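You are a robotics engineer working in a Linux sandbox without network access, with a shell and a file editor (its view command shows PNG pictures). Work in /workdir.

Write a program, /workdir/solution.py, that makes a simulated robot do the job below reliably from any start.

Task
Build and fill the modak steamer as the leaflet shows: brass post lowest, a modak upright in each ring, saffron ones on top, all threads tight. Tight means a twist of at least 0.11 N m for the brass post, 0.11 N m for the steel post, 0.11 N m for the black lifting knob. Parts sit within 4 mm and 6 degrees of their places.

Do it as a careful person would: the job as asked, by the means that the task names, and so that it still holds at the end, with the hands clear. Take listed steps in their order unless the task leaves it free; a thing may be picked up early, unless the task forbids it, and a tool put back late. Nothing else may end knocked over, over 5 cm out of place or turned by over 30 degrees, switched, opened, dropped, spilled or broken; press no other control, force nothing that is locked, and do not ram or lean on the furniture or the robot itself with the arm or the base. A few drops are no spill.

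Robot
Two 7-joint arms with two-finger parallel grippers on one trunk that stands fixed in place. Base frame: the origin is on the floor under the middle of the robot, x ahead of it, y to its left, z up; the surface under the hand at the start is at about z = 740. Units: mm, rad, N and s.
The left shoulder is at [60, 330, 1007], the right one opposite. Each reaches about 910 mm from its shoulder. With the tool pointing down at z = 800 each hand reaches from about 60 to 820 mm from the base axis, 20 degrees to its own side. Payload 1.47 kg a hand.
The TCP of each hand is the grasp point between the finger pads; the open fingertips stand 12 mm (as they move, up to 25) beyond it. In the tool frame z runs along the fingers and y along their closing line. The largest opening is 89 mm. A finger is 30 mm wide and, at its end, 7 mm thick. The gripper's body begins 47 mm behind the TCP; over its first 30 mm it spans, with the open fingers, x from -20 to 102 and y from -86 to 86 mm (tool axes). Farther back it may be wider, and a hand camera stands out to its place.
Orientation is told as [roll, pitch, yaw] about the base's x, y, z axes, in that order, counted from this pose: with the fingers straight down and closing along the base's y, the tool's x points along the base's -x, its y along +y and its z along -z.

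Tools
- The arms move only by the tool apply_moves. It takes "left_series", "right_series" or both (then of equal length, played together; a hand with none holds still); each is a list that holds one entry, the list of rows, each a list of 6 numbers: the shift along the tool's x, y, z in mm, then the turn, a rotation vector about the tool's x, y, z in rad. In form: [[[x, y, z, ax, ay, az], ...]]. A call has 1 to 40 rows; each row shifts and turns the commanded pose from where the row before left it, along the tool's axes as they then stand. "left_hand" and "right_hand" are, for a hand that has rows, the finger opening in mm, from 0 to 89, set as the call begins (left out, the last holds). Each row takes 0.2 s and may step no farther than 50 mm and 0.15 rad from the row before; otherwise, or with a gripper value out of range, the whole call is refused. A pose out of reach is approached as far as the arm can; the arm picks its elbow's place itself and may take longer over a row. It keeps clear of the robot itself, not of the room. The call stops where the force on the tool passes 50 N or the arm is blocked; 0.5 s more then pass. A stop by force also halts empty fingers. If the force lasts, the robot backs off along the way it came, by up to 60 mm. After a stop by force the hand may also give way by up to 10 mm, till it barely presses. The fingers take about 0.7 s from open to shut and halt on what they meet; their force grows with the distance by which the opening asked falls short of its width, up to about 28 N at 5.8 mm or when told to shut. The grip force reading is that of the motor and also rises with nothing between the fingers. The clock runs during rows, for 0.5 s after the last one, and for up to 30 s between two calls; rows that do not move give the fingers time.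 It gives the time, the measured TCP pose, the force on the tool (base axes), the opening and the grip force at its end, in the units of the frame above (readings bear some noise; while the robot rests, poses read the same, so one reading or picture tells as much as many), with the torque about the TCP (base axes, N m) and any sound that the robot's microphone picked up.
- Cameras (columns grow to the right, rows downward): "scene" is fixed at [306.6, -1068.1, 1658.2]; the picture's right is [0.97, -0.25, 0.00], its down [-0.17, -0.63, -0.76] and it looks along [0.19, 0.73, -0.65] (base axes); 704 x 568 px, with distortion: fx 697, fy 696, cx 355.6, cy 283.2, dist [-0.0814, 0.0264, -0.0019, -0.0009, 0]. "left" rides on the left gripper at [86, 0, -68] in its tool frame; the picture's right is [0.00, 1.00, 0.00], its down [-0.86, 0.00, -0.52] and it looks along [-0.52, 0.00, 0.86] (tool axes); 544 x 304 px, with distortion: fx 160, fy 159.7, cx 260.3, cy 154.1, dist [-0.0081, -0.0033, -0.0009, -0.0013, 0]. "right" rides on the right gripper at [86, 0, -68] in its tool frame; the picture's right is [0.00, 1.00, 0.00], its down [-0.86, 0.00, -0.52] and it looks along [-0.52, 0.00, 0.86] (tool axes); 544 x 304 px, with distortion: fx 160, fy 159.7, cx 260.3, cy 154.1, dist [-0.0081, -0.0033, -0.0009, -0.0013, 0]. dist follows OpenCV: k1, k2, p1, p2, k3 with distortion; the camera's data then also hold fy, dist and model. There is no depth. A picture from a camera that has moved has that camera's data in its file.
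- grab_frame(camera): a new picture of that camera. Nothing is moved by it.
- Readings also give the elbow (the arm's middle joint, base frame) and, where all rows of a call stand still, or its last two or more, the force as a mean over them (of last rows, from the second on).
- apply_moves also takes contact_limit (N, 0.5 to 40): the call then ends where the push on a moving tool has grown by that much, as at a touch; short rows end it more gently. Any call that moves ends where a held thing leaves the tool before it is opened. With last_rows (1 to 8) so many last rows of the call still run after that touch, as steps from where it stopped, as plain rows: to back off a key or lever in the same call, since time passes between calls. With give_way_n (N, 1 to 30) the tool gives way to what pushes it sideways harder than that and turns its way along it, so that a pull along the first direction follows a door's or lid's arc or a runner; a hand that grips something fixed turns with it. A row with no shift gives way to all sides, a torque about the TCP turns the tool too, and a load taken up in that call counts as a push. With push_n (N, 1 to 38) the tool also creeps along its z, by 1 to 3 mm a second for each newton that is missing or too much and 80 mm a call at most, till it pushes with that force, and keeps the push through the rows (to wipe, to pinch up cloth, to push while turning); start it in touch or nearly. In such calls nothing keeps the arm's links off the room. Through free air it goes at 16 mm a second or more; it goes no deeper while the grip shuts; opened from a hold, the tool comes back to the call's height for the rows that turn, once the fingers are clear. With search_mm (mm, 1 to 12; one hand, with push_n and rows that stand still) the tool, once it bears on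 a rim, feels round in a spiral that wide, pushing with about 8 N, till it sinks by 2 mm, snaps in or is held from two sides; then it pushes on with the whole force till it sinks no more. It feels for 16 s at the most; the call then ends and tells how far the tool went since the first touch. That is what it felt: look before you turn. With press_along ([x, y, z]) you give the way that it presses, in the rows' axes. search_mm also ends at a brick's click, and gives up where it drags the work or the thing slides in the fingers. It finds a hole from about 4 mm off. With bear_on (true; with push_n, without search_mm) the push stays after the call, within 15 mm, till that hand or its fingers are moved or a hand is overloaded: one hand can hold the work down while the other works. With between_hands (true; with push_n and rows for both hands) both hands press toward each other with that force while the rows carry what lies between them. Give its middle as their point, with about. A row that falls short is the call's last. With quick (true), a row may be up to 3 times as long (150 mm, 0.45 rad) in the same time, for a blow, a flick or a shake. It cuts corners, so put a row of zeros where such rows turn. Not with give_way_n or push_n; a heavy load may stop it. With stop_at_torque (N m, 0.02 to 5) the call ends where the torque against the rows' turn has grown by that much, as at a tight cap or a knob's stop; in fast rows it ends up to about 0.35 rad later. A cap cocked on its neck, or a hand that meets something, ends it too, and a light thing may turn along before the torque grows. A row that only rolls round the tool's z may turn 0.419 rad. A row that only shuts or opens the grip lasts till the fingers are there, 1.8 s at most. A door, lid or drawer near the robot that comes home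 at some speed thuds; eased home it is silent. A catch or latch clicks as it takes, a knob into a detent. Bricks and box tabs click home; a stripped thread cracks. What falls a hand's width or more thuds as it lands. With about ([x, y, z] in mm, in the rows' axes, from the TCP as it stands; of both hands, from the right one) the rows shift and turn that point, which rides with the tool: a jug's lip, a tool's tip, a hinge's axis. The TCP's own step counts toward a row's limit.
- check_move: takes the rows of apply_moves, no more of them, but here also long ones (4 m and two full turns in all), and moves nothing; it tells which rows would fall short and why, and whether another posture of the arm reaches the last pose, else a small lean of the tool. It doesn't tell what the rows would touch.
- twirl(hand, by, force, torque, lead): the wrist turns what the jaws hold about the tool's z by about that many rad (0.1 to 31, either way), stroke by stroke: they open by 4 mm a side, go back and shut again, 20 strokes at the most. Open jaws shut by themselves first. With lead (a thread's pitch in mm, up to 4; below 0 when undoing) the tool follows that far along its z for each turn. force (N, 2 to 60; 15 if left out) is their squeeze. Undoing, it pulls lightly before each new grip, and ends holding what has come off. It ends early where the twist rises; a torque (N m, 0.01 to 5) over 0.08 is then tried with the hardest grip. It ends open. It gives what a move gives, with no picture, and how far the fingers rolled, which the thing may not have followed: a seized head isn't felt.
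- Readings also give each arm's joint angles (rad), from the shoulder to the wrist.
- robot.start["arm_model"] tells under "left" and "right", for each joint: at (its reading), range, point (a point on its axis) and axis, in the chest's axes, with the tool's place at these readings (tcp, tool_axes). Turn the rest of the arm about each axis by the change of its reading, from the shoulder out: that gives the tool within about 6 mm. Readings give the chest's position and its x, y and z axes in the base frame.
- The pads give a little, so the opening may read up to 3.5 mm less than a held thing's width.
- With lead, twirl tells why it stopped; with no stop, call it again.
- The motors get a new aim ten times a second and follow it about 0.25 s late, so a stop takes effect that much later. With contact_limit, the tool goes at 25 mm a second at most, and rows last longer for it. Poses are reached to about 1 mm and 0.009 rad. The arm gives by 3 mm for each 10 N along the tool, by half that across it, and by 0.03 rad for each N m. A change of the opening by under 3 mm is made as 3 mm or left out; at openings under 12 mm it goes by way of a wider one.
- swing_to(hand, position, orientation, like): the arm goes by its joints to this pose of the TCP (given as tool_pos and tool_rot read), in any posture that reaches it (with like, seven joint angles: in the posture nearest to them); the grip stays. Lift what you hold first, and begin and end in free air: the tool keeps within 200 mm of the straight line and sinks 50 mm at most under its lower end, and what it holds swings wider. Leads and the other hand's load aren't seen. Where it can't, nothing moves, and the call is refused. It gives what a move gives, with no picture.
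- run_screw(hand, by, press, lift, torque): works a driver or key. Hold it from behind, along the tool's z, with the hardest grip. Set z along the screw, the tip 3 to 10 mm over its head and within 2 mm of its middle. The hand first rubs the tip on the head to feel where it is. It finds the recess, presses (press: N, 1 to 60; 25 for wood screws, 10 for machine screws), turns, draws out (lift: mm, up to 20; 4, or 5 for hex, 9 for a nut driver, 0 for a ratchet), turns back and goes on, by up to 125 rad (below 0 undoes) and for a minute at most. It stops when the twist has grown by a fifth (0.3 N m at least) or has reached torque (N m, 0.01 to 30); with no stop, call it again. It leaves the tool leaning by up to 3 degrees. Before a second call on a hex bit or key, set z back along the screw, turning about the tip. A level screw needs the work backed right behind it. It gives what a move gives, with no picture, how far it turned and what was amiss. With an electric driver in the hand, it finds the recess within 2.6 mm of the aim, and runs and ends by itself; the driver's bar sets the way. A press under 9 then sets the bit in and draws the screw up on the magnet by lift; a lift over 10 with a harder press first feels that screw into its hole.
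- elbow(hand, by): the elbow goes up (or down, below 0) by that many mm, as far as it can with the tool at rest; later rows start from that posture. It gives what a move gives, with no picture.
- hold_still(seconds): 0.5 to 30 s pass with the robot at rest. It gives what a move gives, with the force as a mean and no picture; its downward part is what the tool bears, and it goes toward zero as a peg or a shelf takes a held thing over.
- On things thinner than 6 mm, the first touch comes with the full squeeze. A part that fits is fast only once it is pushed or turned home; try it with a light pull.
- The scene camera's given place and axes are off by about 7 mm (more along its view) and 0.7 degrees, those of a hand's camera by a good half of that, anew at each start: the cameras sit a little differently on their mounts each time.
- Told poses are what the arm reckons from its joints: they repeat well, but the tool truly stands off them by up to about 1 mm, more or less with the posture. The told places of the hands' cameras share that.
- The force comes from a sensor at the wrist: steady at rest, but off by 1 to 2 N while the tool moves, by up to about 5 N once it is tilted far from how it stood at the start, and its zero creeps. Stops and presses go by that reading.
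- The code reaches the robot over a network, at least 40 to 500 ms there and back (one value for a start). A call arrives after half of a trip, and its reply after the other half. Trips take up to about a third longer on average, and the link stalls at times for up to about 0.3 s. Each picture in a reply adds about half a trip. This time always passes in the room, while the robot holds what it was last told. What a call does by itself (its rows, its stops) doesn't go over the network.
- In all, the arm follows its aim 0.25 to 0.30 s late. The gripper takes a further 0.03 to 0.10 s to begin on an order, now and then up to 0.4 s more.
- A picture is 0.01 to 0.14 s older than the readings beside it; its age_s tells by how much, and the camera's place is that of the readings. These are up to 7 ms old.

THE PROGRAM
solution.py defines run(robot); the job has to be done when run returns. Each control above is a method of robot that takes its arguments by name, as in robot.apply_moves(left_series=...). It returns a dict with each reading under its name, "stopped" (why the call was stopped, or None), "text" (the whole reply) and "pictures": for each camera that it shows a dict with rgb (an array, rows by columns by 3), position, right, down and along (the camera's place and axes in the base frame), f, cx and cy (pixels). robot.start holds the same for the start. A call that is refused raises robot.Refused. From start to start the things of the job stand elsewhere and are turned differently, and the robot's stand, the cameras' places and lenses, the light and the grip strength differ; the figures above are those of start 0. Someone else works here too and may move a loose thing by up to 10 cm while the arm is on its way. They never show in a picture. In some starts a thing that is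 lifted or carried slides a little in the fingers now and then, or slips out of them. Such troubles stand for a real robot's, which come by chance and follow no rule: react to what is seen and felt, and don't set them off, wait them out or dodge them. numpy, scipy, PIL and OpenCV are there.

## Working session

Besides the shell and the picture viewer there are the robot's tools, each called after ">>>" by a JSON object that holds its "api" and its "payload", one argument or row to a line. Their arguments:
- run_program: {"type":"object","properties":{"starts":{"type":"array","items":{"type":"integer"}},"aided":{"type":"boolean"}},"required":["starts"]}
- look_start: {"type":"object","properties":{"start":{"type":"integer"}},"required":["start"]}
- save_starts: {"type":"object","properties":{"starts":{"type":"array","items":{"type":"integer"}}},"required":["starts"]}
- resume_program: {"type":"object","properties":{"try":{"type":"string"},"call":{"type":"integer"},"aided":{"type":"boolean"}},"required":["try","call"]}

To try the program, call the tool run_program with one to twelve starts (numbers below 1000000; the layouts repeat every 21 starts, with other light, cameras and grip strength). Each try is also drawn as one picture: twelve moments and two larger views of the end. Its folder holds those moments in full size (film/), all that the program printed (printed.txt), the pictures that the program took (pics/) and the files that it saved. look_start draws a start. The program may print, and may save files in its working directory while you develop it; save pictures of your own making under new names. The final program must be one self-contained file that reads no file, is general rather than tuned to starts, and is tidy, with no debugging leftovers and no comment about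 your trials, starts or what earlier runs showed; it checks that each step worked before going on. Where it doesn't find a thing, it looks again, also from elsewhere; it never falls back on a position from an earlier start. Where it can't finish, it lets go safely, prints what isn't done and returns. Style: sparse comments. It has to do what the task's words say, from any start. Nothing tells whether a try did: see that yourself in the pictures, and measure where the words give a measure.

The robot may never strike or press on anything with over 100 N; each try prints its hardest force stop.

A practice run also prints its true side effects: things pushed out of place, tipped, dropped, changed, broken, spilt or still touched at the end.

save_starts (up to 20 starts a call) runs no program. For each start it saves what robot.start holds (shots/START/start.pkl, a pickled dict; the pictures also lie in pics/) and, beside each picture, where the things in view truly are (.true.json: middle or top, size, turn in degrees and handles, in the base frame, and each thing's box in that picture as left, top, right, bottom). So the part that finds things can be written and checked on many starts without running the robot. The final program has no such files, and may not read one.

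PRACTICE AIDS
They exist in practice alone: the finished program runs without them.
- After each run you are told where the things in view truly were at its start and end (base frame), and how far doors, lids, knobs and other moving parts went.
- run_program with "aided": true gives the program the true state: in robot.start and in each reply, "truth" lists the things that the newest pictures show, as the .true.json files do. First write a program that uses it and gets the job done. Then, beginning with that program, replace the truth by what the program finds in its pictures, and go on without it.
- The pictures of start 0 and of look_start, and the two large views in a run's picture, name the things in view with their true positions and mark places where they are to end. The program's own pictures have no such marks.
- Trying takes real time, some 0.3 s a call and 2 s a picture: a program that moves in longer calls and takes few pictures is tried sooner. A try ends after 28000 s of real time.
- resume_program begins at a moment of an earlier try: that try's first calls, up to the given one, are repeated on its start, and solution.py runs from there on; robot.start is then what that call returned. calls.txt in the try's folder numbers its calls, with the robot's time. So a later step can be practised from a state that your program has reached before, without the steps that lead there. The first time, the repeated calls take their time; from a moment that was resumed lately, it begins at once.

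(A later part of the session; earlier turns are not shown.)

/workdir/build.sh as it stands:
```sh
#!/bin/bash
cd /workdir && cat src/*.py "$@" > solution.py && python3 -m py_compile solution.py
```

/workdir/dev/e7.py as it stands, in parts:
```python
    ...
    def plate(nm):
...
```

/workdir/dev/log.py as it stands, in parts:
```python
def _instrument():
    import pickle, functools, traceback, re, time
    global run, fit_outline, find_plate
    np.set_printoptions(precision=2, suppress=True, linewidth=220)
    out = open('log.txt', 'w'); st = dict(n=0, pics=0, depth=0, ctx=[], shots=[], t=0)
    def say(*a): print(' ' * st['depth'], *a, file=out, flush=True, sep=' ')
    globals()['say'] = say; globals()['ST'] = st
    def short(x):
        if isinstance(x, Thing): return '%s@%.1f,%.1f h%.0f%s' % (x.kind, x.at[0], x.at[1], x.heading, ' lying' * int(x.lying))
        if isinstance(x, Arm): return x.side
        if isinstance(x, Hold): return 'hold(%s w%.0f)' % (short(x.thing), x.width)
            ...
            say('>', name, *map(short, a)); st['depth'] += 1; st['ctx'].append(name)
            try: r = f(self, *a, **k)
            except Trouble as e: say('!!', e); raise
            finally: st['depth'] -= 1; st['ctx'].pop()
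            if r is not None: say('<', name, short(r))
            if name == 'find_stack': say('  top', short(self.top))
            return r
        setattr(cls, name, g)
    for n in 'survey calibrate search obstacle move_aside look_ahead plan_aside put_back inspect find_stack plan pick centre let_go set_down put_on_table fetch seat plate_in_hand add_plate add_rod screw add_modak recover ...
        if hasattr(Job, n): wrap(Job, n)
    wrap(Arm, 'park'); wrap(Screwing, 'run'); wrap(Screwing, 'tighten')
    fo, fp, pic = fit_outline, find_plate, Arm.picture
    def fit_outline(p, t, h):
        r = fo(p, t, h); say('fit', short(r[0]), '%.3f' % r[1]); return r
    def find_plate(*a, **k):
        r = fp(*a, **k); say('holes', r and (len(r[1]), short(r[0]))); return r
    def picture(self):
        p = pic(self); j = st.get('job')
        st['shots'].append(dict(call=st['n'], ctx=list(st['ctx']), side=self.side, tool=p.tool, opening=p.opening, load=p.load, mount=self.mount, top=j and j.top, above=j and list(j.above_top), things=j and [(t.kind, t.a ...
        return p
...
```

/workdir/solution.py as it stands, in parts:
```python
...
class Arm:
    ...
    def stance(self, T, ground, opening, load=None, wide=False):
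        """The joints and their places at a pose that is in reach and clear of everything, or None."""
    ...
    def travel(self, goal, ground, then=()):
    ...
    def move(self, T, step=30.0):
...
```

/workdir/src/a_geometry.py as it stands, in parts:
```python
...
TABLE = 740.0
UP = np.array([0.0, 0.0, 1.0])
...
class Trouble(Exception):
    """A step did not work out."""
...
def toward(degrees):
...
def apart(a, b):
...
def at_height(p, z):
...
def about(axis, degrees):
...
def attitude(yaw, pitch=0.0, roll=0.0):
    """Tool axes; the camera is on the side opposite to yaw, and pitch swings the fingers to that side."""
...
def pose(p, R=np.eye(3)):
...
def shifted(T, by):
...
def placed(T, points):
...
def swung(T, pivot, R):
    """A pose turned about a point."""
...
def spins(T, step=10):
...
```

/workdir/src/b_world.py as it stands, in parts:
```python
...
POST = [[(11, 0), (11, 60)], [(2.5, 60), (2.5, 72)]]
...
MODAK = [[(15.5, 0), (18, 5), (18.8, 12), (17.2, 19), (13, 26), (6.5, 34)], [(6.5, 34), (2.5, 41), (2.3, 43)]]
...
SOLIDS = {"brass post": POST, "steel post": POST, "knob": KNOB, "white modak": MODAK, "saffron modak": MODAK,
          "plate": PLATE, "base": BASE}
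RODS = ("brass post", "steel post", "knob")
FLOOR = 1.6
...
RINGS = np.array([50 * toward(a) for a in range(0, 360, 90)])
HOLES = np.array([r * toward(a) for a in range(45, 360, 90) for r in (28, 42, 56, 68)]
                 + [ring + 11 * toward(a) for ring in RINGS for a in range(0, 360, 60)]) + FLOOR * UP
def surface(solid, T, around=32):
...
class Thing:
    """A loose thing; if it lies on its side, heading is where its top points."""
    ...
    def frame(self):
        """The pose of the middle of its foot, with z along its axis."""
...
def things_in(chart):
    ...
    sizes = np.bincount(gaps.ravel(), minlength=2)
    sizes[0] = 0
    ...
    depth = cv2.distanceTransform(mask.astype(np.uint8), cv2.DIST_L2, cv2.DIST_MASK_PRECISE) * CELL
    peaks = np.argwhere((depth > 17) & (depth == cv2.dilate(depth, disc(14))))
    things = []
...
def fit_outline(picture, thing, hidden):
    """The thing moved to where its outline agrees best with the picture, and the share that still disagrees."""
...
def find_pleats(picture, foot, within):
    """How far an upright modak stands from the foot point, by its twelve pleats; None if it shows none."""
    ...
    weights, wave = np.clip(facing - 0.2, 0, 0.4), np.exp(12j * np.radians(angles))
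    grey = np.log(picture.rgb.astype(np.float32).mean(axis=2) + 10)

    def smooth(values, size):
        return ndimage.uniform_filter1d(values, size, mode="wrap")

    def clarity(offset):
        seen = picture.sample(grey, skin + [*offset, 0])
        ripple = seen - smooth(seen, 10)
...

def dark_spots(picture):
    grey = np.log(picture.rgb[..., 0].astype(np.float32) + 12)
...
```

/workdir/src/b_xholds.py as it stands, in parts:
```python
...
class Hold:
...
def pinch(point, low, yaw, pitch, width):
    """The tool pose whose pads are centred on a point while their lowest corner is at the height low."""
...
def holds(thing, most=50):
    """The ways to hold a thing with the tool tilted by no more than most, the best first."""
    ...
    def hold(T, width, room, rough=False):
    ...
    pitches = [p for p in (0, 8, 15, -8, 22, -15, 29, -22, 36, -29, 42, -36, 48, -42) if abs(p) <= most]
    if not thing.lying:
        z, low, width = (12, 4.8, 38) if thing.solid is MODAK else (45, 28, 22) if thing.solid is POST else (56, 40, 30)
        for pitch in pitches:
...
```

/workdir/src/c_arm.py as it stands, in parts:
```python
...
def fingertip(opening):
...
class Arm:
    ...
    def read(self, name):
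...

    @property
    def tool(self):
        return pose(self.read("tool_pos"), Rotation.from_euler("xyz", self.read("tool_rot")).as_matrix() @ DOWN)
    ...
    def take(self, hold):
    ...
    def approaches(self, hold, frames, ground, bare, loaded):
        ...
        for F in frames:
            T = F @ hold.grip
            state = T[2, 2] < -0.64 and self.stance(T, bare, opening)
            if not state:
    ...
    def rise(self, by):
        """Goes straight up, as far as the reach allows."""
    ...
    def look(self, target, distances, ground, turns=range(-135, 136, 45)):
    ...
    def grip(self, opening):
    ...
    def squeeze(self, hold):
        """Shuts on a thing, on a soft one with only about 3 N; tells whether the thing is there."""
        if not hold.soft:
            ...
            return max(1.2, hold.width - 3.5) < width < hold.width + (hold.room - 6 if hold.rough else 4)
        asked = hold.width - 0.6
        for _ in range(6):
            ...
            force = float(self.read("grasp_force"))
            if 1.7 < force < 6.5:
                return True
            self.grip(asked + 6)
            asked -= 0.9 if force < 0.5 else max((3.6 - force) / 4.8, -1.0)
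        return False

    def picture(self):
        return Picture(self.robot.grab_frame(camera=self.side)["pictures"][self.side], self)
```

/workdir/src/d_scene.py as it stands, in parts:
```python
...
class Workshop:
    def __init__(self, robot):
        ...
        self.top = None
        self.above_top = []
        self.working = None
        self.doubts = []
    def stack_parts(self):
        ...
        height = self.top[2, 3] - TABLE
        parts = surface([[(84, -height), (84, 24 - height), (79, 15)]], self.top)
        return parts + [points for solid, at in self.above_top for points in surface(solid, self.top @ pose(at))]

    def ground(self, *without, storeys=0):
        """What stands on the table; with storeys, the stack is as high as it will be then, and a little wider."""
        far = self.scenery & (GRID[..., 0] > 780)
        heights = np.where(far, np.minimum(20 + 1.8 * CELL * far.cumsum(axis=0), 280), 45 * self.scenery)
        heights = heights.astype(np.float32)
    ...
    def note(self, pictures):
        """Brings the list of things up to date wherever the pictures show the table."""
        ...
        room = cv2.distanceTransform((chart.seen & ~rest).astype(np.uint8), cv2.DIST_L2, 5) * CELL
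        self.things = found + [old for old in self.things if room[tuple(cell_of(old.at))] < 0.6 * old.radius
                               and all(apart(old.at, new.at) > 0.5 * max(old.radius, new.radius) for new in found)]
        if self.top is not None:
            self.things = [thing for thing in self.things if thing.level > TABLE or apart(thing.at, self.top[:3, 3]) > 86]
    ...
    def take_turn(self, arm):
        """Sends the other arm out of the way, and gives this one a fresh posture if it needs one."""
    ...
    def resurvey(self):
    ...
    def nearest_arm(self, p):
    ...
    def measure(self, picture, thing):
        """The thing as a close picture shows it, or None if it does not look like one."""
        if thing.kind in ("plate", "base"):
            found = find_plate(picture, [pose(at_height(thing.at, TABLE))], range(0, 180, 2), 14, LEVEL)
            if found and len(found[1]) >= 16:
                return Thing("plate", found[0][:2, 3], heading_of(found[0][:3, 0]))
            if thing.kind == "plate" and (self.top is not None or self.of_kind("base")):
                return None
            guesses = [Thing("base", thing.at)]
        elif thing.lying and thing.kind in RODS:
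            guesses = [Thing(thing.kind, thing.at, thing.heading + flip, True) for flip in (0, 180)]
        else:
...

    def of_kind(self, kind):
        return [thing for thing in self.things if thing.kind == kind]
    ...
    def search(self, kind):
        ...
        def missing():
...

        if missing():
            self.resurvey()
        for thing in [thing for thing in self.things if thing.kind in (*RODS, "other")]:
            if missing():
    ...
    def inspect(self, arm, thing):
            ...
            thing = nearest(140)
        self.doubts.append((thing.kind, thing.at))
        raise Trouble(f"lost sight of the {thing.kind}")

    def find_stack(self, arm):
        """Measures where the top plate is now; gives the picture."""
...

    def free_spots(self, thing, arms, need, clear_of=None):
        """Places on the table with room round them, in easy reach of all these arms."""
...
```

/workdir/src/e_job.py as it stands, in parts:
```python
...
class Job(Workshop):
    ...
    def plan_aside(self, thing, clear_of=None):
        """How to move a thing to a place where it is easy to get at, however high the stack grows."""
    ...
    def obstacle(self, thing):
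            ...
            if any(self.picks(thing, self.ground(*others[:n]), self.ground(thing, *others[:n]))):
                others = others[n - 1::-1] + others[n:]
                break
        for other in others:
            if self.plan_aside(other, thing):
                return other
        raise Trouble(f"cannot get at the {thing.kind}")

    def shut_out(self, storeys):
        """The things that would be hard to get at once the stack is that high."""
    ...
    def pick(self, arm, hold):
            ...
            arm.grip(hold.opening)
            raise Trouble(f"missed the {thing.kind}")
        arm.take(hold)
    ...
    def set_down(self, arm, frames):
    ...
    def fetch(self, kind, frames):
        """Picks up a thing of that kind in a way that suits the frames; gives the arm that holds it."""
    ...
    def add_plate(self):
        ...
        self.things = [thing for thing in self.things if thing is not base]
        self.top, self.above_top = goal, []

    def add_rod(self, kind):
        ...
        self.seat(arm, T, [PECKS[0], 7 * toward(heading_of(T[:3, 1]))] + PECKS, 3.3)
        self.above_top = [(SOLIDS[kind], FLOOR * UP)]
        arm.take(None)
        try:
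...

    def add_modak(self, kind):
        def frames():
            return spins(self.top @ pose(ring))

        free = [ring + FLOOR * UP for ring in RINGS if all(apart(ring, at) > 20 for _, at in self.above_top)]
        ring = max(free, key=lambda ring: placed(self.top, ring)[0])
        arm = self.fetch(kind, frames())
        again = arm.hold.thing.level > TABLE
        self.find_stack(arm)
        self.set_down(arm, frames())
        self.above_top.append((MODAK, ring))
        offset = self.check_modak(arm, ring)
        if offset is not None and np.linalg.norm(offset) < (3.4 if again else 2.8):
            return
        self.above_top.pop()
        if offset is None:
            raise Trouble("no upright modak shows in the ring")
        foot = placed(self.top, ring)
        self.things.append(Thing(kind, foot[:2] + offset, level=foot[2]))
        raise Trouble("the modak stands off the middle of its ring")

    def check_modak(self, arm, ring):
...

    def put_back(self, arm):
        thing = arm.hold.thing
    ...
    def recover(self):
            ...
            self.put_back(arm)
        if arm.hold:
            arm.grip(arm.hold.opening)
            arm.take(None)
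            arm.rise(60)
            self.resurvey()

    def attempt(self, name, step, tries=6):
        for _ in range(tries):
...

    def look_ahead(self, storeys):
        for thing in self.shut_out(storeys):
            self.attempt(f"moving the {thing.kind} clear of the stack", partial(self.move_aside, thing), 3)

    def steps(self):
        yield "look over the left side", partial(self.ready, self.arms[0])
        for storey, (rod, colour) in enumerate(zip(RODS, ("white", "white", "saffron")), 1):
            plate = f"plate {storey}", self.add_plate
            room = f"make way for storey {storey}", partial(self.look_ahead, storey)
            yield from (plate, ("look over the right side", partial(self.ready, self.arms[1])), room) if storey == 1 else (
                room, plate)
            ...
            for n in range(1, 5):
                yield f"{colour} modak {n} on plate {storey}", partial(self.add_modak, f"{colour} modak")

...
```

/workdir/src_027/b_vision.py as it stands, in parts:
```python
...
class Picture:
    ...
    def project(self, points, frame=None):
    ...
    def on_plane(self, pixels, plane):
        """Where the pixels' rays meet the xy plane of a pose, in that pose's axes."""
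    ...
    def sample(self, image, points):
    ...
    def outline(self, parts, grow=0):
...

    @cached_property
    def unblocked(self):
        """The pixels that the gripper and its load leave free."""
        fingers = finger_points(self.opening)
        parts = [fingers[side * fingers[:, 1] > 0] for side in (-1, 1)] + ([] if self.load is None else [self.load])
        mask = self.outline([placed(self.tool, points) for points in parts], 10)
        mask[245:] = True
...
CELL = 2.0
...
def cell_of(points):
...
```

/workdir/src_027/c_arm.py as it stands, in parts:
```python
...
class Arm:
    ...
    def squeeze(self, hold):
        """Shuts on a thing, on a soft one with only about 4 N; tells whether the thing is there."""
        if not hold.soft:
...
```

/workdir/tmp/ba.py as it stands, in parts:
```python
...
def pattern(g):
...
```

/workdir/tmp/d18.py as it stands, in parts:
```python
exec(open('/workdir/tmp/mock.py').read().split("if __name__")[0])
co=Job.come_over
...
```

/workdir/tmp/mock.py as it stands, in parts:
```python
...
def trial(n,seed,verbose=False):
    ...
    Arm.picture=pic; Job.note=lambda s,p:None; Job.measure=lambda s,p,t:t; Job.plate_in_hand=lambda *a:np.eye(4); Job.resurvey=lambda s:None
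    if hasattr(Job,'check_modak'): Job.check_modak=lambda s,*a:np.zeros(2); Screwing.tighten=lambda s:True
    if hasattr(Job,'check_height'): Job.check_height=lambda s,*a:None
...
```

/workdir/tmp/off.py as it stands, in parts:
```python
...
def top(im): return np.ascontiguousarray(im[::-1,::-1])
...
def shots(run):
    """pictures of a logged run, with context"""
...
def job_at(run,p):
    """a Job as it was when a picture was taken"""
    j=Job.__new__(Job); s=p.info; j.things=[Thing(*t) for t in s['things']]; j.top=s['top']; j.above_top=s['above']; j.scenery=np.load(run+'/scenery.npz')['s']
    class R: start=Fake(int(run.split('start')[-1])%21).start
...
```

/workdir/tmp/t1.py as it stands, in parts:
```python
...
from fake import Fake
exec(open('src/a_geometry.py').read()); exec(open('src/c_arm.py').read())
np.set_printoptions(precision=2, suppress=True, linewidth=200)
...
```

View /workdir/tmp/o.png

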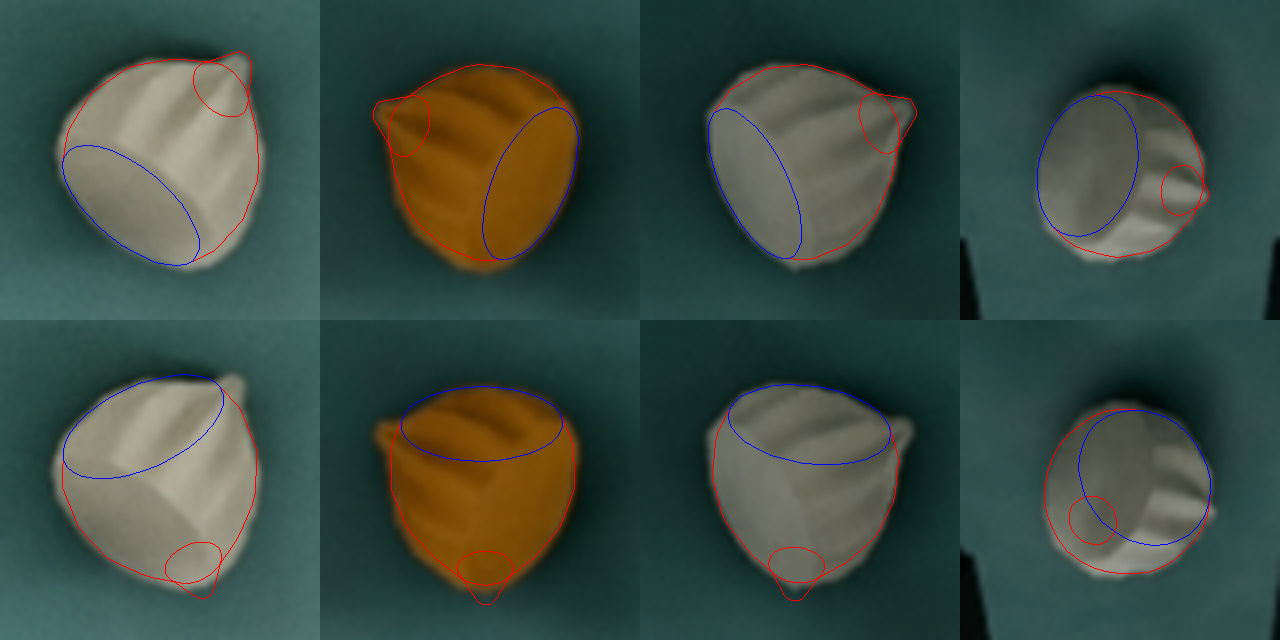

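```bash
cd /workdir && python3 - <<'EOF'
def sub(f, old, new):
    s=open(f).read(); assert s.count(old)==1,(f,old,s.count(old)); open(f,'w').write(s.replace(old,new))
f='src/b_world.py'
sub(f,'''    grey = np.log(picture.rgb.astype(np.float32).mean(axis=2) + 10)

''','''
''')
sub(f,'''        seen = picture.sample(grey, skin + [*offset, 0])''','''        seen = picture.sample(picture.grey, skin + [*offset, 0])''')
sub(f,'''def dark_spots(picture):''','''def unevenness(picture, modak):
    """How much the brightness varies over what should be the flat underside of a lying modak."""
    spots = np.array([[r * toward(a) for a in range(0, 360, 15)] for r in (3, 6, 9, 12)])
    return picture.sample(picture.grey, placed(modak.frame, spots)).std()


def find_stray(pictures, kind, plate, hidden):
    """The pose on a plate in which a thing's outline follows the edges in the pictures best, and how well it does."""
    middle, level = plate[:2, 3], plate[2, 3] + FLOOR
    flat = np.stack(np.mgrid[-100:101, -100:101], -1).astype(float)
    points = np.dstack([flat + middle, np.full(flat.shape[:2], level + 13)])

    def slope(image, blur):
        along_x, along_y = np.gradient(cv2.GaussianBlur(image, (0, 0), blur))
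        return along_x + 1j * along_y

    def matched(image, pattern):
        return cv2.filter2D(image, -1, pattern[50:-50, 50:-50], borderType=cv2.BORDER_CONSTANT)

    views = []
    for picture in pictures:
        free = picture.sample((picture.unblocked & ~picture.outline(hidden, 2)).astype(np.float32), points)
        edges = slope(picture.sample(picture.grey, points), 1.0)
        holes = np.zeros(picture.grey.shape, np.float32)
        spots = dark_spots(picture)
        for pixel in picture.project(placed(plate, HOLES)):
            if np.linalg.norm(spots - pixel, axis=1).min(initial=9) < 1.3:
                cv2.circle(holes, np.rint(pixel).astype(int).tolist(), 2, 1.0, -1)
        views.append((picture, free * edges ** 2 / (np.abs(edges) ** 2 + 0.025 ** 2), picture.sample(holes, points)))

    def best_near(guess, within):
        score = 0.0
        for picture, edges, holes in views:
            shape = picture.sample(picture.outline(guess.parts).astype(np.float32), points + [*(guess.at - middle), 0])
            rim = slope(shape, 1.0)
            rim = rim ** 2 / (np.abs(rim) + 1e-6) / np.abs(rim).sum()
            score = score + (matched(edges.real, rim.real) + matched(edges.imag, rim.imag)
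                             - 12 * matched(holes, shape) / shape.sum()) / len(views)
        away = np.linalg.norm(flat, axis=2)
        score[(away > 64) | (np.linalg.norm(points[..., :2] - guess.at, axis=2) > within)] = -1
        cell = np.unravel_index(score.argmax(), score.shape)
        return replace(guess, at=points[cell][:2]), score[cell]

    starts = [Thing(kind, middle + 45 * toward(a)[:2], heading, heading > 0, level)
              for a in range(0, 360, 90) for heading in range(0, 361, 15)]
    leads = sorted((best_near(guess, 48) for guess in starts), key=lambda c: -c[1])[:6]
    return max((best_near(replace(lead, heading=lead.heading + more), 6) for lead, _ in leads for more in (-6, 0, 6)),
               key=lambda c: c[1])


def dark_spots(picture):''')
sub('src/b_vision.py','''    @cached_property
    def cover(self):''','''    @cached_property
    def grey(self):
        return np.log(self.rgb.astype(np.float32).mean(axis=2) + 10)

    @cached_property
    def cover(self):''')
EOF
cat > tmp/v10.py <<'EOF'
exec(open('/workdir/tmp/off.py').read())
for run,k,at,hs in (('028_start7',111,(799.2,109),(305,185,65)),('028_start1',207,(536.9,-35.1),(72,187,310)),('028_start3',331,(636.9,-115.5),(318,193,80)),('028_start3',380,(640,-119),(250,173,20))):
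    p=shots('/workdir/runs/'+run)[k-1]
    print([('%.0f %.3f %.3f'%(t.heading,m,unevenness(p,t))) for t,m in (fit_outline(p,Thing('white modak',np.array(at),h,True),[]) for h in hs)])
tiles=[]
P4=shots('/workdir/runs/028_start4'); k4=[k+1 for k,p in enumerate(P4) if k>50 and p.info['ctx'][-1]=='find_stack']
for run,ks,kind,drop in (('028_start7',(114,115,116),'white modak',1),('028_start1',(210,211,212),'saffron modak',1),('028_start4',k4[:2],'white modak',0)):
    run='/workdir/runs/'+run; P=shots(run); Q=[P[k-1] for k in ks]; j=job_at(run,Q[-1])
    if drop: j.above_top.pop()
    hidden=j.stack_parts()[1:]
    for q in [[p] for p in Q]+[Q]:
        t0=time.time(); t,s=find_stray(q,kind,j.top,hidden); print(run[-6:],len(q),t.at.round(),t.heading,t.lying,'%.2f %.1fs'%(s,time.time()-t0))
        p=q[0]; c=p.project(j.top[:3,3]).astype(int); lo=(c-90).clip(0)
        im=cv2.resize(np.pad(p.rgb,((0,200),(0,200),(0,0)))[lo[1]:lo[1]+180,lo[0]:lo[0]+180,::-1],None,fx=1.5,fy=1.5,interpolation=cv2.INTER_CUBIC)
        for x in t.parts: cv2.polylines(im,[cv2.convexHull(((p.project(x)-lo+.5)*1.5).astype(np.int32))],True,(0,0,255))
        tiles.append(im)
tiles.append(tiles[0]*0)
cv2.imwrite('tmp/o.png',np.vstack([np.hstack(tiles[:6]),np.hstack(tiles[6:12])]))
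EOF
python3 tmp/v10.py
```

```text
['305 0.058 0.063', '187 0.071 0.076', '69 0.075 0.058']
['72 0.123 0.032', '189 0.140 0.113', '307 0.142 0.083']
['318 0.042 0.047', '194 0.063 0.095', '82 0.063 0.065']
['250 0.042 0.090', '171 0.046 0.138', '28 0.123 0.104']
start7 1 [471. 173.] 159 True 0.50 1.6s
start7 1 [511. 211.] 15 True 0.35 1.6s
start7 1 [464. 173.] 315 True 0.68 1.7s
start7 3 [464. 173.] 315 True 0.59 4.4s
start1 1 [682.  48.] 360 True 0.57 1.5s
start1 1 [681.  47.] 9 True 0.62 1.6s
start1 1 [736.  71.] 114 True 0.29 1.6s
start1 3 [737.  73.] 69 True 0.29 4.3s
start4 1 [672. 101.] 45 True 0.40 1.6s
start4 1 [671. 101.] 45 True 0.41 1.6s
start4 2 [672. 101.] 45 True 0.40 3.0s/workdir/src/b_world.py:216: RuntimeWarning: invalid value encountered in divide
  rim = rim ** 2 / (np.abs(rim) + 1e-6) / np.abs(rim).sum()
/workdir/src/b_world.py:218: RuntimeWarning: invalid value encountered in divide
  - 12 * matched(holes, shape) / shape.sum()) / len(views)
```

View /workdir/tmp/o.png

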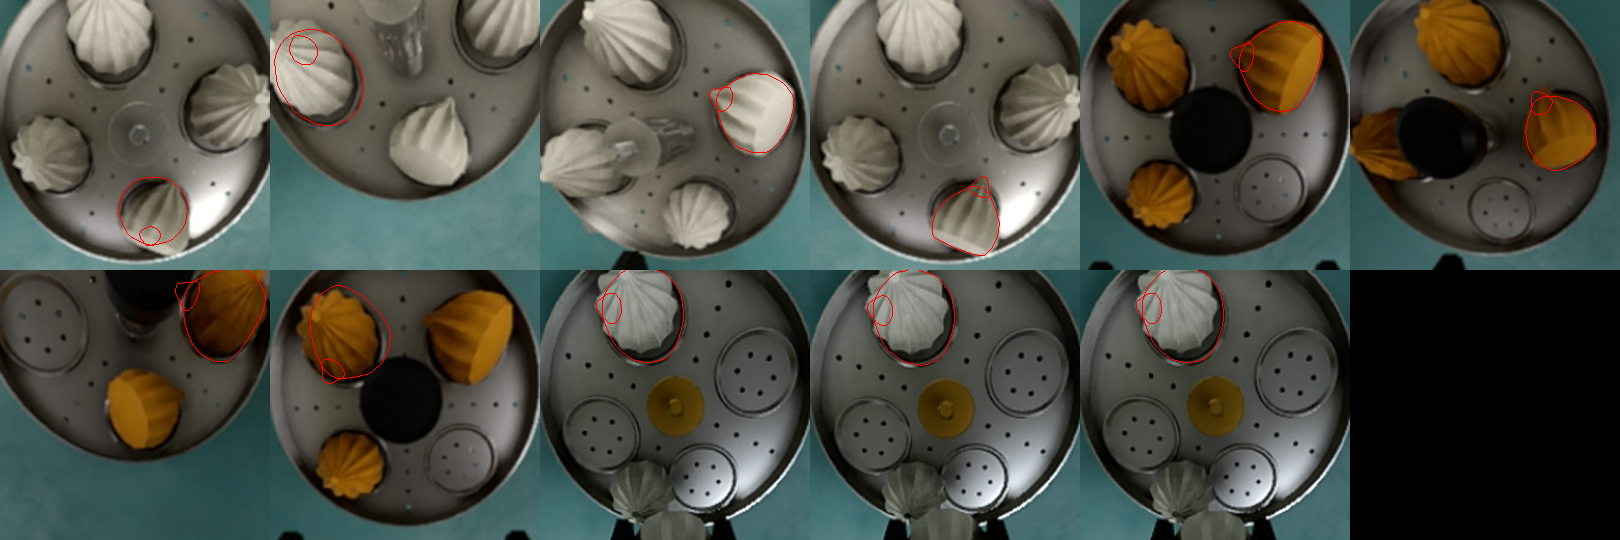

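```bash
cd /workdir && python3 - <<'EOF'
def sub(f, old, new):
    s=open(f).read(); assert s.count(old)==1,(f,old,s.count(old)); open(f,'w').write(s.replace(old,new))
def span(f, a, b, new):
    s=open(f).read(); i=s.index(a); j=s.index(b,i) if b else len(s); open(f,'w').write(s[:i]+new+s[j:])
f='src/b_world.py'
span(f,'def unevenness(','def dark_spots(','''def unevenness(picture, modak):
    """How far the brightness departs from an even slope over what should be a lying modak's flat underside."""
    spots = np.array([r * toward(a) for a in range(0, 360, 15) for r in (3, 6, 9, 12, 14)])
    seen, basis = picture.sample(picture.grey, placed(modak.frame, spots)[None])[0], spots + UP
    return (seen - basis @ np.linalg.lstsq(basis, seen, rcond=None)[0]).std()


def find_stray(pictures, kind, plate, others):
    """The pose on a plate in which a thing's outline follows the edges in the pictures best, and how well it does."""
    middle, level = plate[:2, 3], plate[2, 3] + FLOOR
    places = np.stack(np.mgrid[-100:101, -100:101], -1) + middle
    points = np.dstack([places, np.full(places.shape[:2], level + 13)])
    taken = np.linalg.norm(places - middle, axis=2) > 64
    for part in others:
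        centre = part.mean(axis=0)
        taken |= np.linalg.norm(places - centre[:2], axis=2) < max(apart(p, centre) for p in part) + 9

    def slope(image):
        along_x, along_y = np.gradient(cv2.GaussianBlur(image, (0, 0), 1.0))
        return along_x + 1j * along_y

    def matched(image, pattern):
        return cv2.filter2D(image, -1, pattern, borderType=cv2.BORDER_CONSTANT)

    views = []
    for picture in pictures:
        free = picture.sample((picture.unblocked & ~picture.outline(others, 2)).astype(np.float32), points)
        edges, spots = slope(picture.sample(picture.grey, points)), dark_spots(picture)
        holes = np.zeros(picture.grey.shape, np.float32)
        for pixel in picture.project(placed(plate, HOLES)):
            if np.linalg.norm(spots - pixel, axis=1).min(initial=9) < 1.3:
                cv2.circle(holes, np.rint(pixel).astype(int).tolist(), 2, 1.0, -1)
        views.append((picture.frame[:3, 3], free * edges ** 2 / (np.abs(edges) ** 2 + 0.025 ** 2),
                      picture.sample(holes, points)))

    def best_near(guess, within):
        score = 0.0
        for eye, edges, holes in views:
            shape = np.zeros((111, 111), np.float32)
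            for part in guess.parts:
                cast = (eye + (part - eye) * (level + 13 - eye[2]) / (part[:, 2:] - eye[2]))[:, :2] - guess.at + 55
                cv2.fillConvexPoly(shape, cv2.convexHull(np.rint(16 * cast[:, ::-1]).astype(np.int32)), 1.0, shift=4)
            rim = slope(shape)
            rim = rim ** 2 / (np.abs(rim) + 1e-6) / np.abs(rim).sum()
            score += (matched(edges.real, rim.real) + matched(edges.imag, rim.imag)
                      - 12 * matched(holes, shape) / shape.sum()) / len(views)
        score[taken | (np.linalg.norm(places - guess.at, axis=2) > within)] = -1
        cell = np.unravel_index(score.argmax(), score.shape)
        return replace(guess, at=places[cell]), score[cell]

    guesses = [Thing(kind, middle + 45 * toward(a)[:2], heading, heading > 0, level)
               for a in range(0, 360, 90) for heading in range(0, 361, 15)]
    leads = sorted((best_near(guess, 48) for guess in guesses), key=lambda c: -c[1])[:6]
    return max((best_near(replace(lead, heading=lead.heading + more), 6) for lead, _ in leads for more in (-6, 0, 6)),
               key=lambda c: c[1])


''')
sub(f,'''RODS = (''','''STOCK = {"white modak": 8, "saffron modak": 4, "brass post": 1, "steel post": 1, "knob": 1}
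RODS = (''')
sub(f,'''depth > 17) &''','''depth > 16) &''')

f='src/b_xholds.py'
sub(f,'''    @property
    def load(self):''','''    def release(self, F):
        """The pose in which to let the thing go so that it ends in the frame F: a fallen modak rights itself from a tilt."""
        if self.soft and self.thing.lying and F[2, 2] > 0.9:
            return swung(F, placed(F, [16.5, 0, 0]), about(F[:3, 1], 31))
        return F

    @property
    def load(self):''')
span(f,'''    if not thing.lying:
        z, low''',None,'''    if thing.solid is MODAK:
        belly, sides = placed(F, 12 * UP), (0, 180) if thing.lying else (0,)
        for aside, pitch, side in itertools.product((0, 7, -7) if level > TABLE else (0,), pitches, sides):
            R = attitude(heading + side, pitch)
            T = pose(belly - (fingertip(38) - 8) * R[:, 2], R) if thing.lying else pinch(belly, level + 4.8, heading, pitch, 38)
            yield hold(shifted(T, aside * toward(heading)), 38, 15)
        return
    width, length = (22, 72) if thing.solid is POST else (30, 67)
    if not thing.lying:
        z, low = (45, 28) if thing.solid is POST else (56, 40)
        for pitch in pitches:
            yield hold(pinch(F[:3, 3] + z * UP, level + low, heading, pitch, width), width, 15)
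        return
    z = 37 if thing.solid is POST else 55
    for pitch, side in itertools.product(pitches, (0, 180)):
        yield hold(pinch(placed(F, z * UP), level + 2.5, heading + side, pitch, width), width, 17)
    for pitch, side in itertools.product(pitches, (90, -90)):
        yield hold(pinch(placed(F, length / 2 * UP), level + 2.5, heading + side, pitch, length), length, 22)
    # Taken askew or near an end, a rod shifts as the fingers shut: good enough to lay it down somewhere better.
    spots = ((35, 22), (12, 22), (50, 22)) if thing.solid is POST else ((53, 30), (10, 22))
    for (z, width), skew, pitch, side in itertools.product(spots, (0, 15, -15, 30, -30), pitches, (0, 180)):
        T = pinch(placed(F, z * UP), level + 2.5, heading + side + skew, pitch, width)
        yield hold(T, width, 12 + 0.7 * abs(skew), rough=True)


def handy(thing):
    """The holds from which a thing can be put in its place, or stood up if it lies."""
    return [hold for hold in holds(thing, 50 if thing.lying else 16)
            if not hold.rough and (hold.release(np.eye(4)) @ hold.grip)[2, 2] < -0.65]
''')

f='src/c_arm.py'
sub(f,"            T = F @ hold.grip\n","            T = hold.release(F) @ hold.grip\n")
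sub(f,"asked = hold.width - 0.6","asked = hold.width - 0.9")
sub(f,"if 1.7 < force < 6.5:","if 2.3 < force < 6.5:")
sub(f,"max((3.6 - force) / 4.8, -1.0)","max((4 - force) / 4.8, -1.0)")
sub(f,"with only about 3 N","with only about 4 N")

f='src/d_scene.py'
sub(f,"        self.above_top = []\n","        self.rod, self.filled, self.built = None, [], []\n")
span(f,"        parts = surface([[(84, -height)","    def ground(",'''        parts = surface([[(84, -height), (84, 24 - height), (79, 15)], [(2.5, 0), (2.5, 14)]], self.top)
        standing = [(MODAK, RINGS[ring]) for ring in self.filled] + ([(SOLIDS[self.rod], 0)] if self.rod else [])
        return parts + [points for solid, at in standing for points in surface(solid, self.top @ pose(at + FLOOR * UP))]

''')
sub(f,"20 + 1.8 * CELL","10 + 1.6 * CELL")
span(f,'''            guesses = [Thing("base", thing.at)]''',"    def of_kind(",'''            return fitted("base")
        if thing.kind in RODS:
            return fitted(thing.kind, (thing.heading, thing.heading + 180) if thing.lying else ())
        upright = fitted(thing.kind)
        if upright and find_pleats(picture, upright.frame[:3, 3], 3) is not None:
            return upright
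        return fitted(thing.kind, range(0, 360, 45), partial(unevenness, picture))

''')
sub(f,'''        """The thing as a close picture shows it, or None if it does not look like one."""
''','''        """The thing as a close picture shows it, or None if it does not look like one."""
        hidden = self.stack_parts() + [points for other in self.things for points in other.parts]

        def fitted(kind, headings=(), penalty=lambda _: 0.0):
            guesses = [Thing(kind, thing.at, heading, True) for heading in headings] or [Thing(kind, thing.at)]
            best, misfit = min((fit_outline(picture, guess, hidden) for guess in guesses),
                               key=lambda c: c[1] + penalty(c[0]))
            return best if misfit < 0.3 else None

''')
sub(f,'''    def free_spots(self''','''    def ring_offset(self, arm, ring, picture, enough):
        """How far the modak stands from the middle of its ring, or None if none is seen upright there."""
        foot = placed(self.top, RINGS[ring] + FLOOR * UP)
        offset = find_pleats(picture, foot, 6)
        if offset is not None and np.linalg.norm(offset) < enough:
            return offset
        for turns in ((0, 45, -45), (90, -90, 135, -135)):
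            picture = arm.look(foot, (160, 190, 230), self.ground(), turns)
            closer = picture and find_pleats(picture, foot, 15)
            if closer is not None:
                return closer
        return offset

    def check_rings(self, arm, newest=3.4):
        """Tells whether every filled ring holds an upright modak; one that does not counts as empty again."""
        picture, filled = self.find_stack(arm), list(self.filled)
        for ring in filled:
            allowed = newest if ring == filled[-1] else 3.4
            offset = self.ring_offset(arm, ring, picture, allowed)
            if offset is None or np.linalg.norm(offset) > allowed:
                self.filled.remove(ring)
                kind, foot = self.built.pop(), placed(self.top, RINGS[ring] + FLOOR * UP)
                if offset is not None:
                    self.things.append(Thing(kind, foot[:2] + offset, level=foot[2]))
        return filled == self.filled

    def lacking(self, kind):
        return kind in STOCK and len(self.of_kind(kind)) + self.built.count(kind) < STOCK[kind]

    def find_fallen(self, kind):
        """Looks for things of that kind that have fallen: on the table, and then on the top plate."""
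        self.things = [thing for thing in self.things if thing.level == TABLE]
        self.resurvey()
        if self.top is None:
            return
        arm = self.nearest_arm(self.top[:3, 3])
        self.take_turn(arm)
        self.check_rings(arm)
        if not self.lacking(kind):
            return
        pictures = [picture for turns in ((-120, -80), (0, -30, 30), (120, 80))
                    if (picture := arm.look(self.top[:3, 3], (170, 200, 240), self.ground(), turns))]
        while pictures and self.lacking(kind):
            others = self.stack_parts()[1:] + [p for thing in self.things if thing.level > TABLE for p in thing.parts]
            stray, score = find_stray(pictures, kind, self.top, others)
            if score < 0.3:
                return
            for picture in pictures if stray.solid is MODAK else ():
                offset = find_pleats(picture, at_height(stray.at, stray.level), 12)
                if offset is not None:
                    stray = Thing(kind, stray.at + offset, level=stray.level)
                    break
            self.things.append(stray)

    def free_spots(self''')
sub(f,'''        self.things = found + [old for old in self.things if room[tuple(cell_of(old.at))] < 0.6 * old.radius
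                               and all(apart(old.at, new.at) > 0.5 * max(old.radius, new.radius) for new in found)]
''','''        self.things = found + [old for old in self.things if old.level > TABLE
                               or room[tuple(cell_of(old.at))] < 0.6 * old.radius
                               and all(apart(old.at, new.at) > 0.5 * max(old.radius, new.radius) for new in found)]
''')
sub(f,'''        if missing():
            self.resurvey()
        for thing''','''        if missing():
            self.find_fallen(kind)
        for thing''')

f='src/e_job.py'
sub(f,'''                others = others[n - 1::-1] + others[n:]
                break
        for other in others:
            if self.plan_aside(other, thing):
                return other
''','''                movable = next((other for other in others[n - 1::-1] + others[n:] if self.plan_aside(other, thing)), None)
                if movable:
                    return movable
                break
''')
sub(f,"        self.top, self.above_top = goal, []\n","        self.top, self.rod, self.filled = goal, None, []\n")
sub(f,"        self.above_top = [(SOLIDS[kind], FLOOR * UP)]\n","        self.rod = kind\n        self.built.append(kind)\n")
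span(f,"    def add_modak(self","    def put_back(",'''    def add_modak(self, kind):
        def frames():
            return spins(self.top @ pose(RINGS[ring] + FLOOR * UP))

        ring = max(set(range(4)) - set(self.filled), key=lambda ring: placed(self.top, RINGS[ring])[0])
        arm = self.fetch(kind, frames())
        again = arm.hold.thing.level > TABLE
        self.find_stack(arm)
        self.set_down(arm, frames())
        self.filled.append(ring)
        self.built.append(kind)
        if not self.check_rings(arm, 3.4 if again else 2.8):
            if self.lacking(kind):
                self.find_fallen(kind)
            raise Trouble("a modak does not stand in the middle of its ring")

    def fill(self, kind, count):
        while len(self.filled) < count:
            self.add_modak(kind)

''')
sub(f,'''        if arm.hold:
            arm.grip(arm.hold.opening)
            arm.take(None)
            arm.rise(60)
            self.resurvey()
''','''        if arm.hold:
            kind = arm.hold.thing.kind
            arm.grip(arm.hold.opening)
            arm.take(None)
            arm.rise(60)
            self.find_fallen(kind)
''')
sub(f,"tries=6","tries=8")
span(f,"    def look_ahead(","    def steps(",'''    def look_ahead(self, storeys):
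        tried = []
        for _ in range(10):
            thing = next((thing for thing in self.shut_out(storeys) if sum(apart(at, thing.at) < 15 for at in tried) < 2), None)
            if thing is None:
                return
            tried.append(thing.at)
            self.attempt(f"moving the {thing.kind} clear of the stack", partial(self.move_aside, thing), 1)

''')
sub(f,'''partial(self.add_modak, f"{colour} modak")''','''partial(self.fill, f"{colour} modak", n)''')
sub(f,'''            raise Trouble(f"missed the {thing.kind}")''','''            self.doubts.append((thing.kind, thing.at))
            raise Trouble(f"missed the {thing.kind}")''')

sub('dev/log.py',"'survey calibrate search","'survey calibrate find_fallen check_rings ring_offset")
sub('dev/log.py',"above=j and list(j.above_top)","above=j and (j.rod, list(j.filled), list(j.built))")
sub('dev/log.py',"global run, fit_outline, find_plate","global run, fit_outline, find_plate, find_stray")
sub('dev/log.py',"    def picture(self):","    fs = find_stray\n    def find_stray(*a):\n        r = fs(*a); say('stray', short(r[0]), '%.2f' % r[1]); return r\n    def picture(self):")
sub('tmp/off.py',"j.above_top=s['above']; ","j.doubts=[]; j.rod,j.filled,j.built=s['above'] if isinstance(s['above'],tuple) else (next(('knob' if len(so)==3 else 'steel post' for so,at in s['above'] if apart(at,(0,0))<5),None),[int(np.argmin([apart(at,r) for r in RINGS])) for so,at in s['above'] if apart(at,(0,0))>5],[]); ")
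sub('tmp/mock.py',"if hasattr(Job,'check_modak'): Job.check_modak=lambda s,*a:np.zeros(2);","if 1: Job.ring_offset=lambda s,*a:np.zeros(2);")
EOF
sed -i 's/j.above_top.pop()/j.filled.pop()/; s/^tiles.append(tiles\[0\]\*0)/tiles.append(tiles[0]*0)/' tmp/v10.py; ./build.sh dev/log.py; python3 tmp/v10.py
cat > tmp/v11.py <<'EOF'
exec(open('/workdir/tmp/off.py').read())
from collections import Counter
C=Counter()
for run in sorted(glob.glob('/workdir/runs/028_start*')):
    for k,p in enumerate(shots(run)):
        if p.info['ctx'][-1]!='inspect' or 'add_modak' not in p.info['ctx'] and not (run[-1]=='3' and k>320): continue
        j=job_at(run,p); j.note([p]); c=p.on_plane(np.array([[260.,100.]]),pose([0,0,TABLE+12]))[0]; t=min(j.things,key=lambda t:apart(t.at,c))
        if 'modak' not in t.kind: continue
        j.things.remove(t); m=j.measure(p,t); C[m and m.lying]+=1
        if m is None or m.lying: print(run[-6:],k+1,t.at.round(),m and round(m.heading))
print(C)
EOF
python3 tmp/v11.py
```

```text
['305 0.058 0.042', '187 0.071 0.138', '69 0.075 0.074']
['72 0.123 0.029', '189 0.140 0.109', '307 0.142 0.067']
['318 0.042 0.025', '194 0.063 0.097', '82 0.063 0.075']
['250 0.042 0.052', '171 0.046 0.105', '28 0.123 0.159']
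start7 1 [470. 172.] 195 True 0.50 1.0s
start7 1 [463. 173.] 315 True 0.76 1.0s
start7 1 [463. 173.] 315 True 0.69 1.0s
start7 3 [464. 173.] 315 True 0.60 2.7s
start1 1 [682.  48.] 360 True 0.57 0.9s
start1 1 [682.  47.] 366 True 0.62 0.9s
start1 1 [681.  48.] 360 True 0.61 0.9s
start1 3 [681.  48.] 366 True 0.57 2.8s
start4 1 [595. 135.] 60 True 0.32 1.0s
start4 1 [594. 135.] 60 True 0.31 1.0s
start4 2 [595. 135.] 60 True 0.31 1.9s
start1 207 [536. -35.] 72
start3 331 [ 637. -116.] 318
start3 335 [ 638. -115.] 300
start3 353 [ 637. -114.] 296
start3 371 [ 636. -113.] 292
start3 375 [ 640. -115.] 269
start3 379 [ 640. -119.] 250
start3 383 [ 639. -119.] 249
start7 111 [799. 109.] 305
Counter({False: 60, True: 9})
```

```bash
cd /workdir && cat > dev/e14.py <<'EOF'


def _inject():
    rng = np.random.default_rng(); done = set(); P = print
    globals()['print'] = lambda s, *a: P(str(s)[:70].replace('white ', 'w').replace('saffron ', 's').replace(' on plate ', '/'), *a)
    def drop(job, arm, p, tag):
        ground = job.ground()
        for z in range(0, 200, 15):
            for _ in range(4):
                R = about(toward(rng.uniform(0, 360)), rng.uniform(0, 45)) @ arm.aim[:3, :3]
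                T = pose(p + z * UP, R)
                if arm.stance(T, ground, arm.opening, arm.load, True) and arm.travel(T, ground):
                    arm.grip(62); raise Trouble('DROP ' + tag)
    sd, seat = Job.set_down, Job.seat
    def set_down(self, arm, frames):
        if frames[0][2, 3] > TABLE + 10 and sum(map(bool, done)) < 6 and (len(self.built), 0) not in done:
            done.add((len(self.built), 0)); u = rng.random()
            if u < 0.6: drop(self, arm, self.top[:3, 3] + rng.uniform(35, 60) * toward(rng.uniform(0, 360)) + 60 * UP, 'plate')
            else:
                s = self.free_spots(arm.hold.thing, [arm], 70)
                if s: drop(self, arm, at_height(s[0], 880), 'table')
        return sd(self, arm, frames)
    def seat2(self, arm, T, *a):
        k = arm.hold.thing.kind
        if k in RODS[:2] and k not in done:
            done.add(k); arm.move(shifted(arm.aim, 40 * toward(rng.uniform(0, 360)))); arm.grip(60); raise Trouble('DROP rod')
        return seat(self, arm, T, *a)
    Job.set_down, Job.seat = set_down, seat2
    st = Job.steps
    Job.steps = lambda self: itertools.islice(st(self), 12)


_inject()
EOF
./build.sh dev/log.py dev/e14.py; (OMP_NUM_THREADS=1 python3 tmp/mock.py 200 12 13 14 > tmp/m1.txt 2>&1 &  OMP_NUM_THREADS=1 python3 tmp/mock.py 200 15 16 17 > tmp/m2.txt 2>&1; wait); cat tmp/m1.txt tmp/m2.txt | cut -c1-250; python3 tmp/v3.py | grep "True True" | head -5; python3 -m pyflakes solution.py 2>&1 | head
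```

```text
12 212 | Lpl0|||Rbr_e29 Rbr_42 Rbr0|R0|R0|R0|R0|| Lpl0|Rst_42 Rst0|R8|R0|R0|R8|| Lpl0|Rkn_0 Rkn_36 Rkn0|R8|R0|R0|R0 | calls 357 pics 82 rows 3097 25s
13 213 | Lpl0|||Rbr_0 Rbr_42 Rbr0|L0|L0|L0|L0|| Lpl0|Rst_42 Lst0|L0|L0|R15|R8|| Lpl0|Rkn_8 Rkn_36 Lkn0|L0|L0|L15|R42 R0 | calls 380 pics 86 rows 3383 29s
14 214 | Lpl0|||Lbr_42 Lbr0|L0|L0|L0|L0|| Lpl0|Rst_e8 Rst_48 Lst0|L15|R8|R22|R29|| Lpl0|Rkn_22 Rkn_36 Lkn0|L0|L0|L29|R8 | calls 360 pics 83 rows 3166 27s
15 215 | Lpl0|||Rbr_8 Rbr_42 Lbr0|L0|L8|L0|L0|| Lpl0|Rst_8 Rst_48 Lst0|L0|L8|L15|R8|| Lpl0|Rkn_36 Lkn0|L0|R15|L15|L0 | calls 365 pics 82 rows 3261 24s
16 216 | Lpl0|||Rbr_0 Rbr_42 Rbr0|R0|R0|R0|R0|| Lpl0|Rst_0 Rst_48 Rst0|L0|L8|R0|R22|| Lpl0|Rkn_36 Rkn0|L0|L0|L0|R0 | calls 360 pics 82 rows 3133 25s
17 217 | Lpl0|||Lbr_42 Lbr0|L8|L0|R0|R0|| Lpl0|Rst_42 Lst0|L8|R0|R15|R22|| Lpl0|Rkn_36 Lkn8|R22|R15|R0 L0|R8 | calls 352 pics 80 rows 3059 24s
right side tilt 42 yaw -30 2 53 12 True True
right side tilt 48 yaw -30 3 47 10 True True
right side tilt 42 yaw 150 2 53 12 True True
right end tilt 48 yaw -120 3 43 40 True True
right rough tilt 36 yaw -30 3 58 12 True True
python3.13: No module named pyflakes
```

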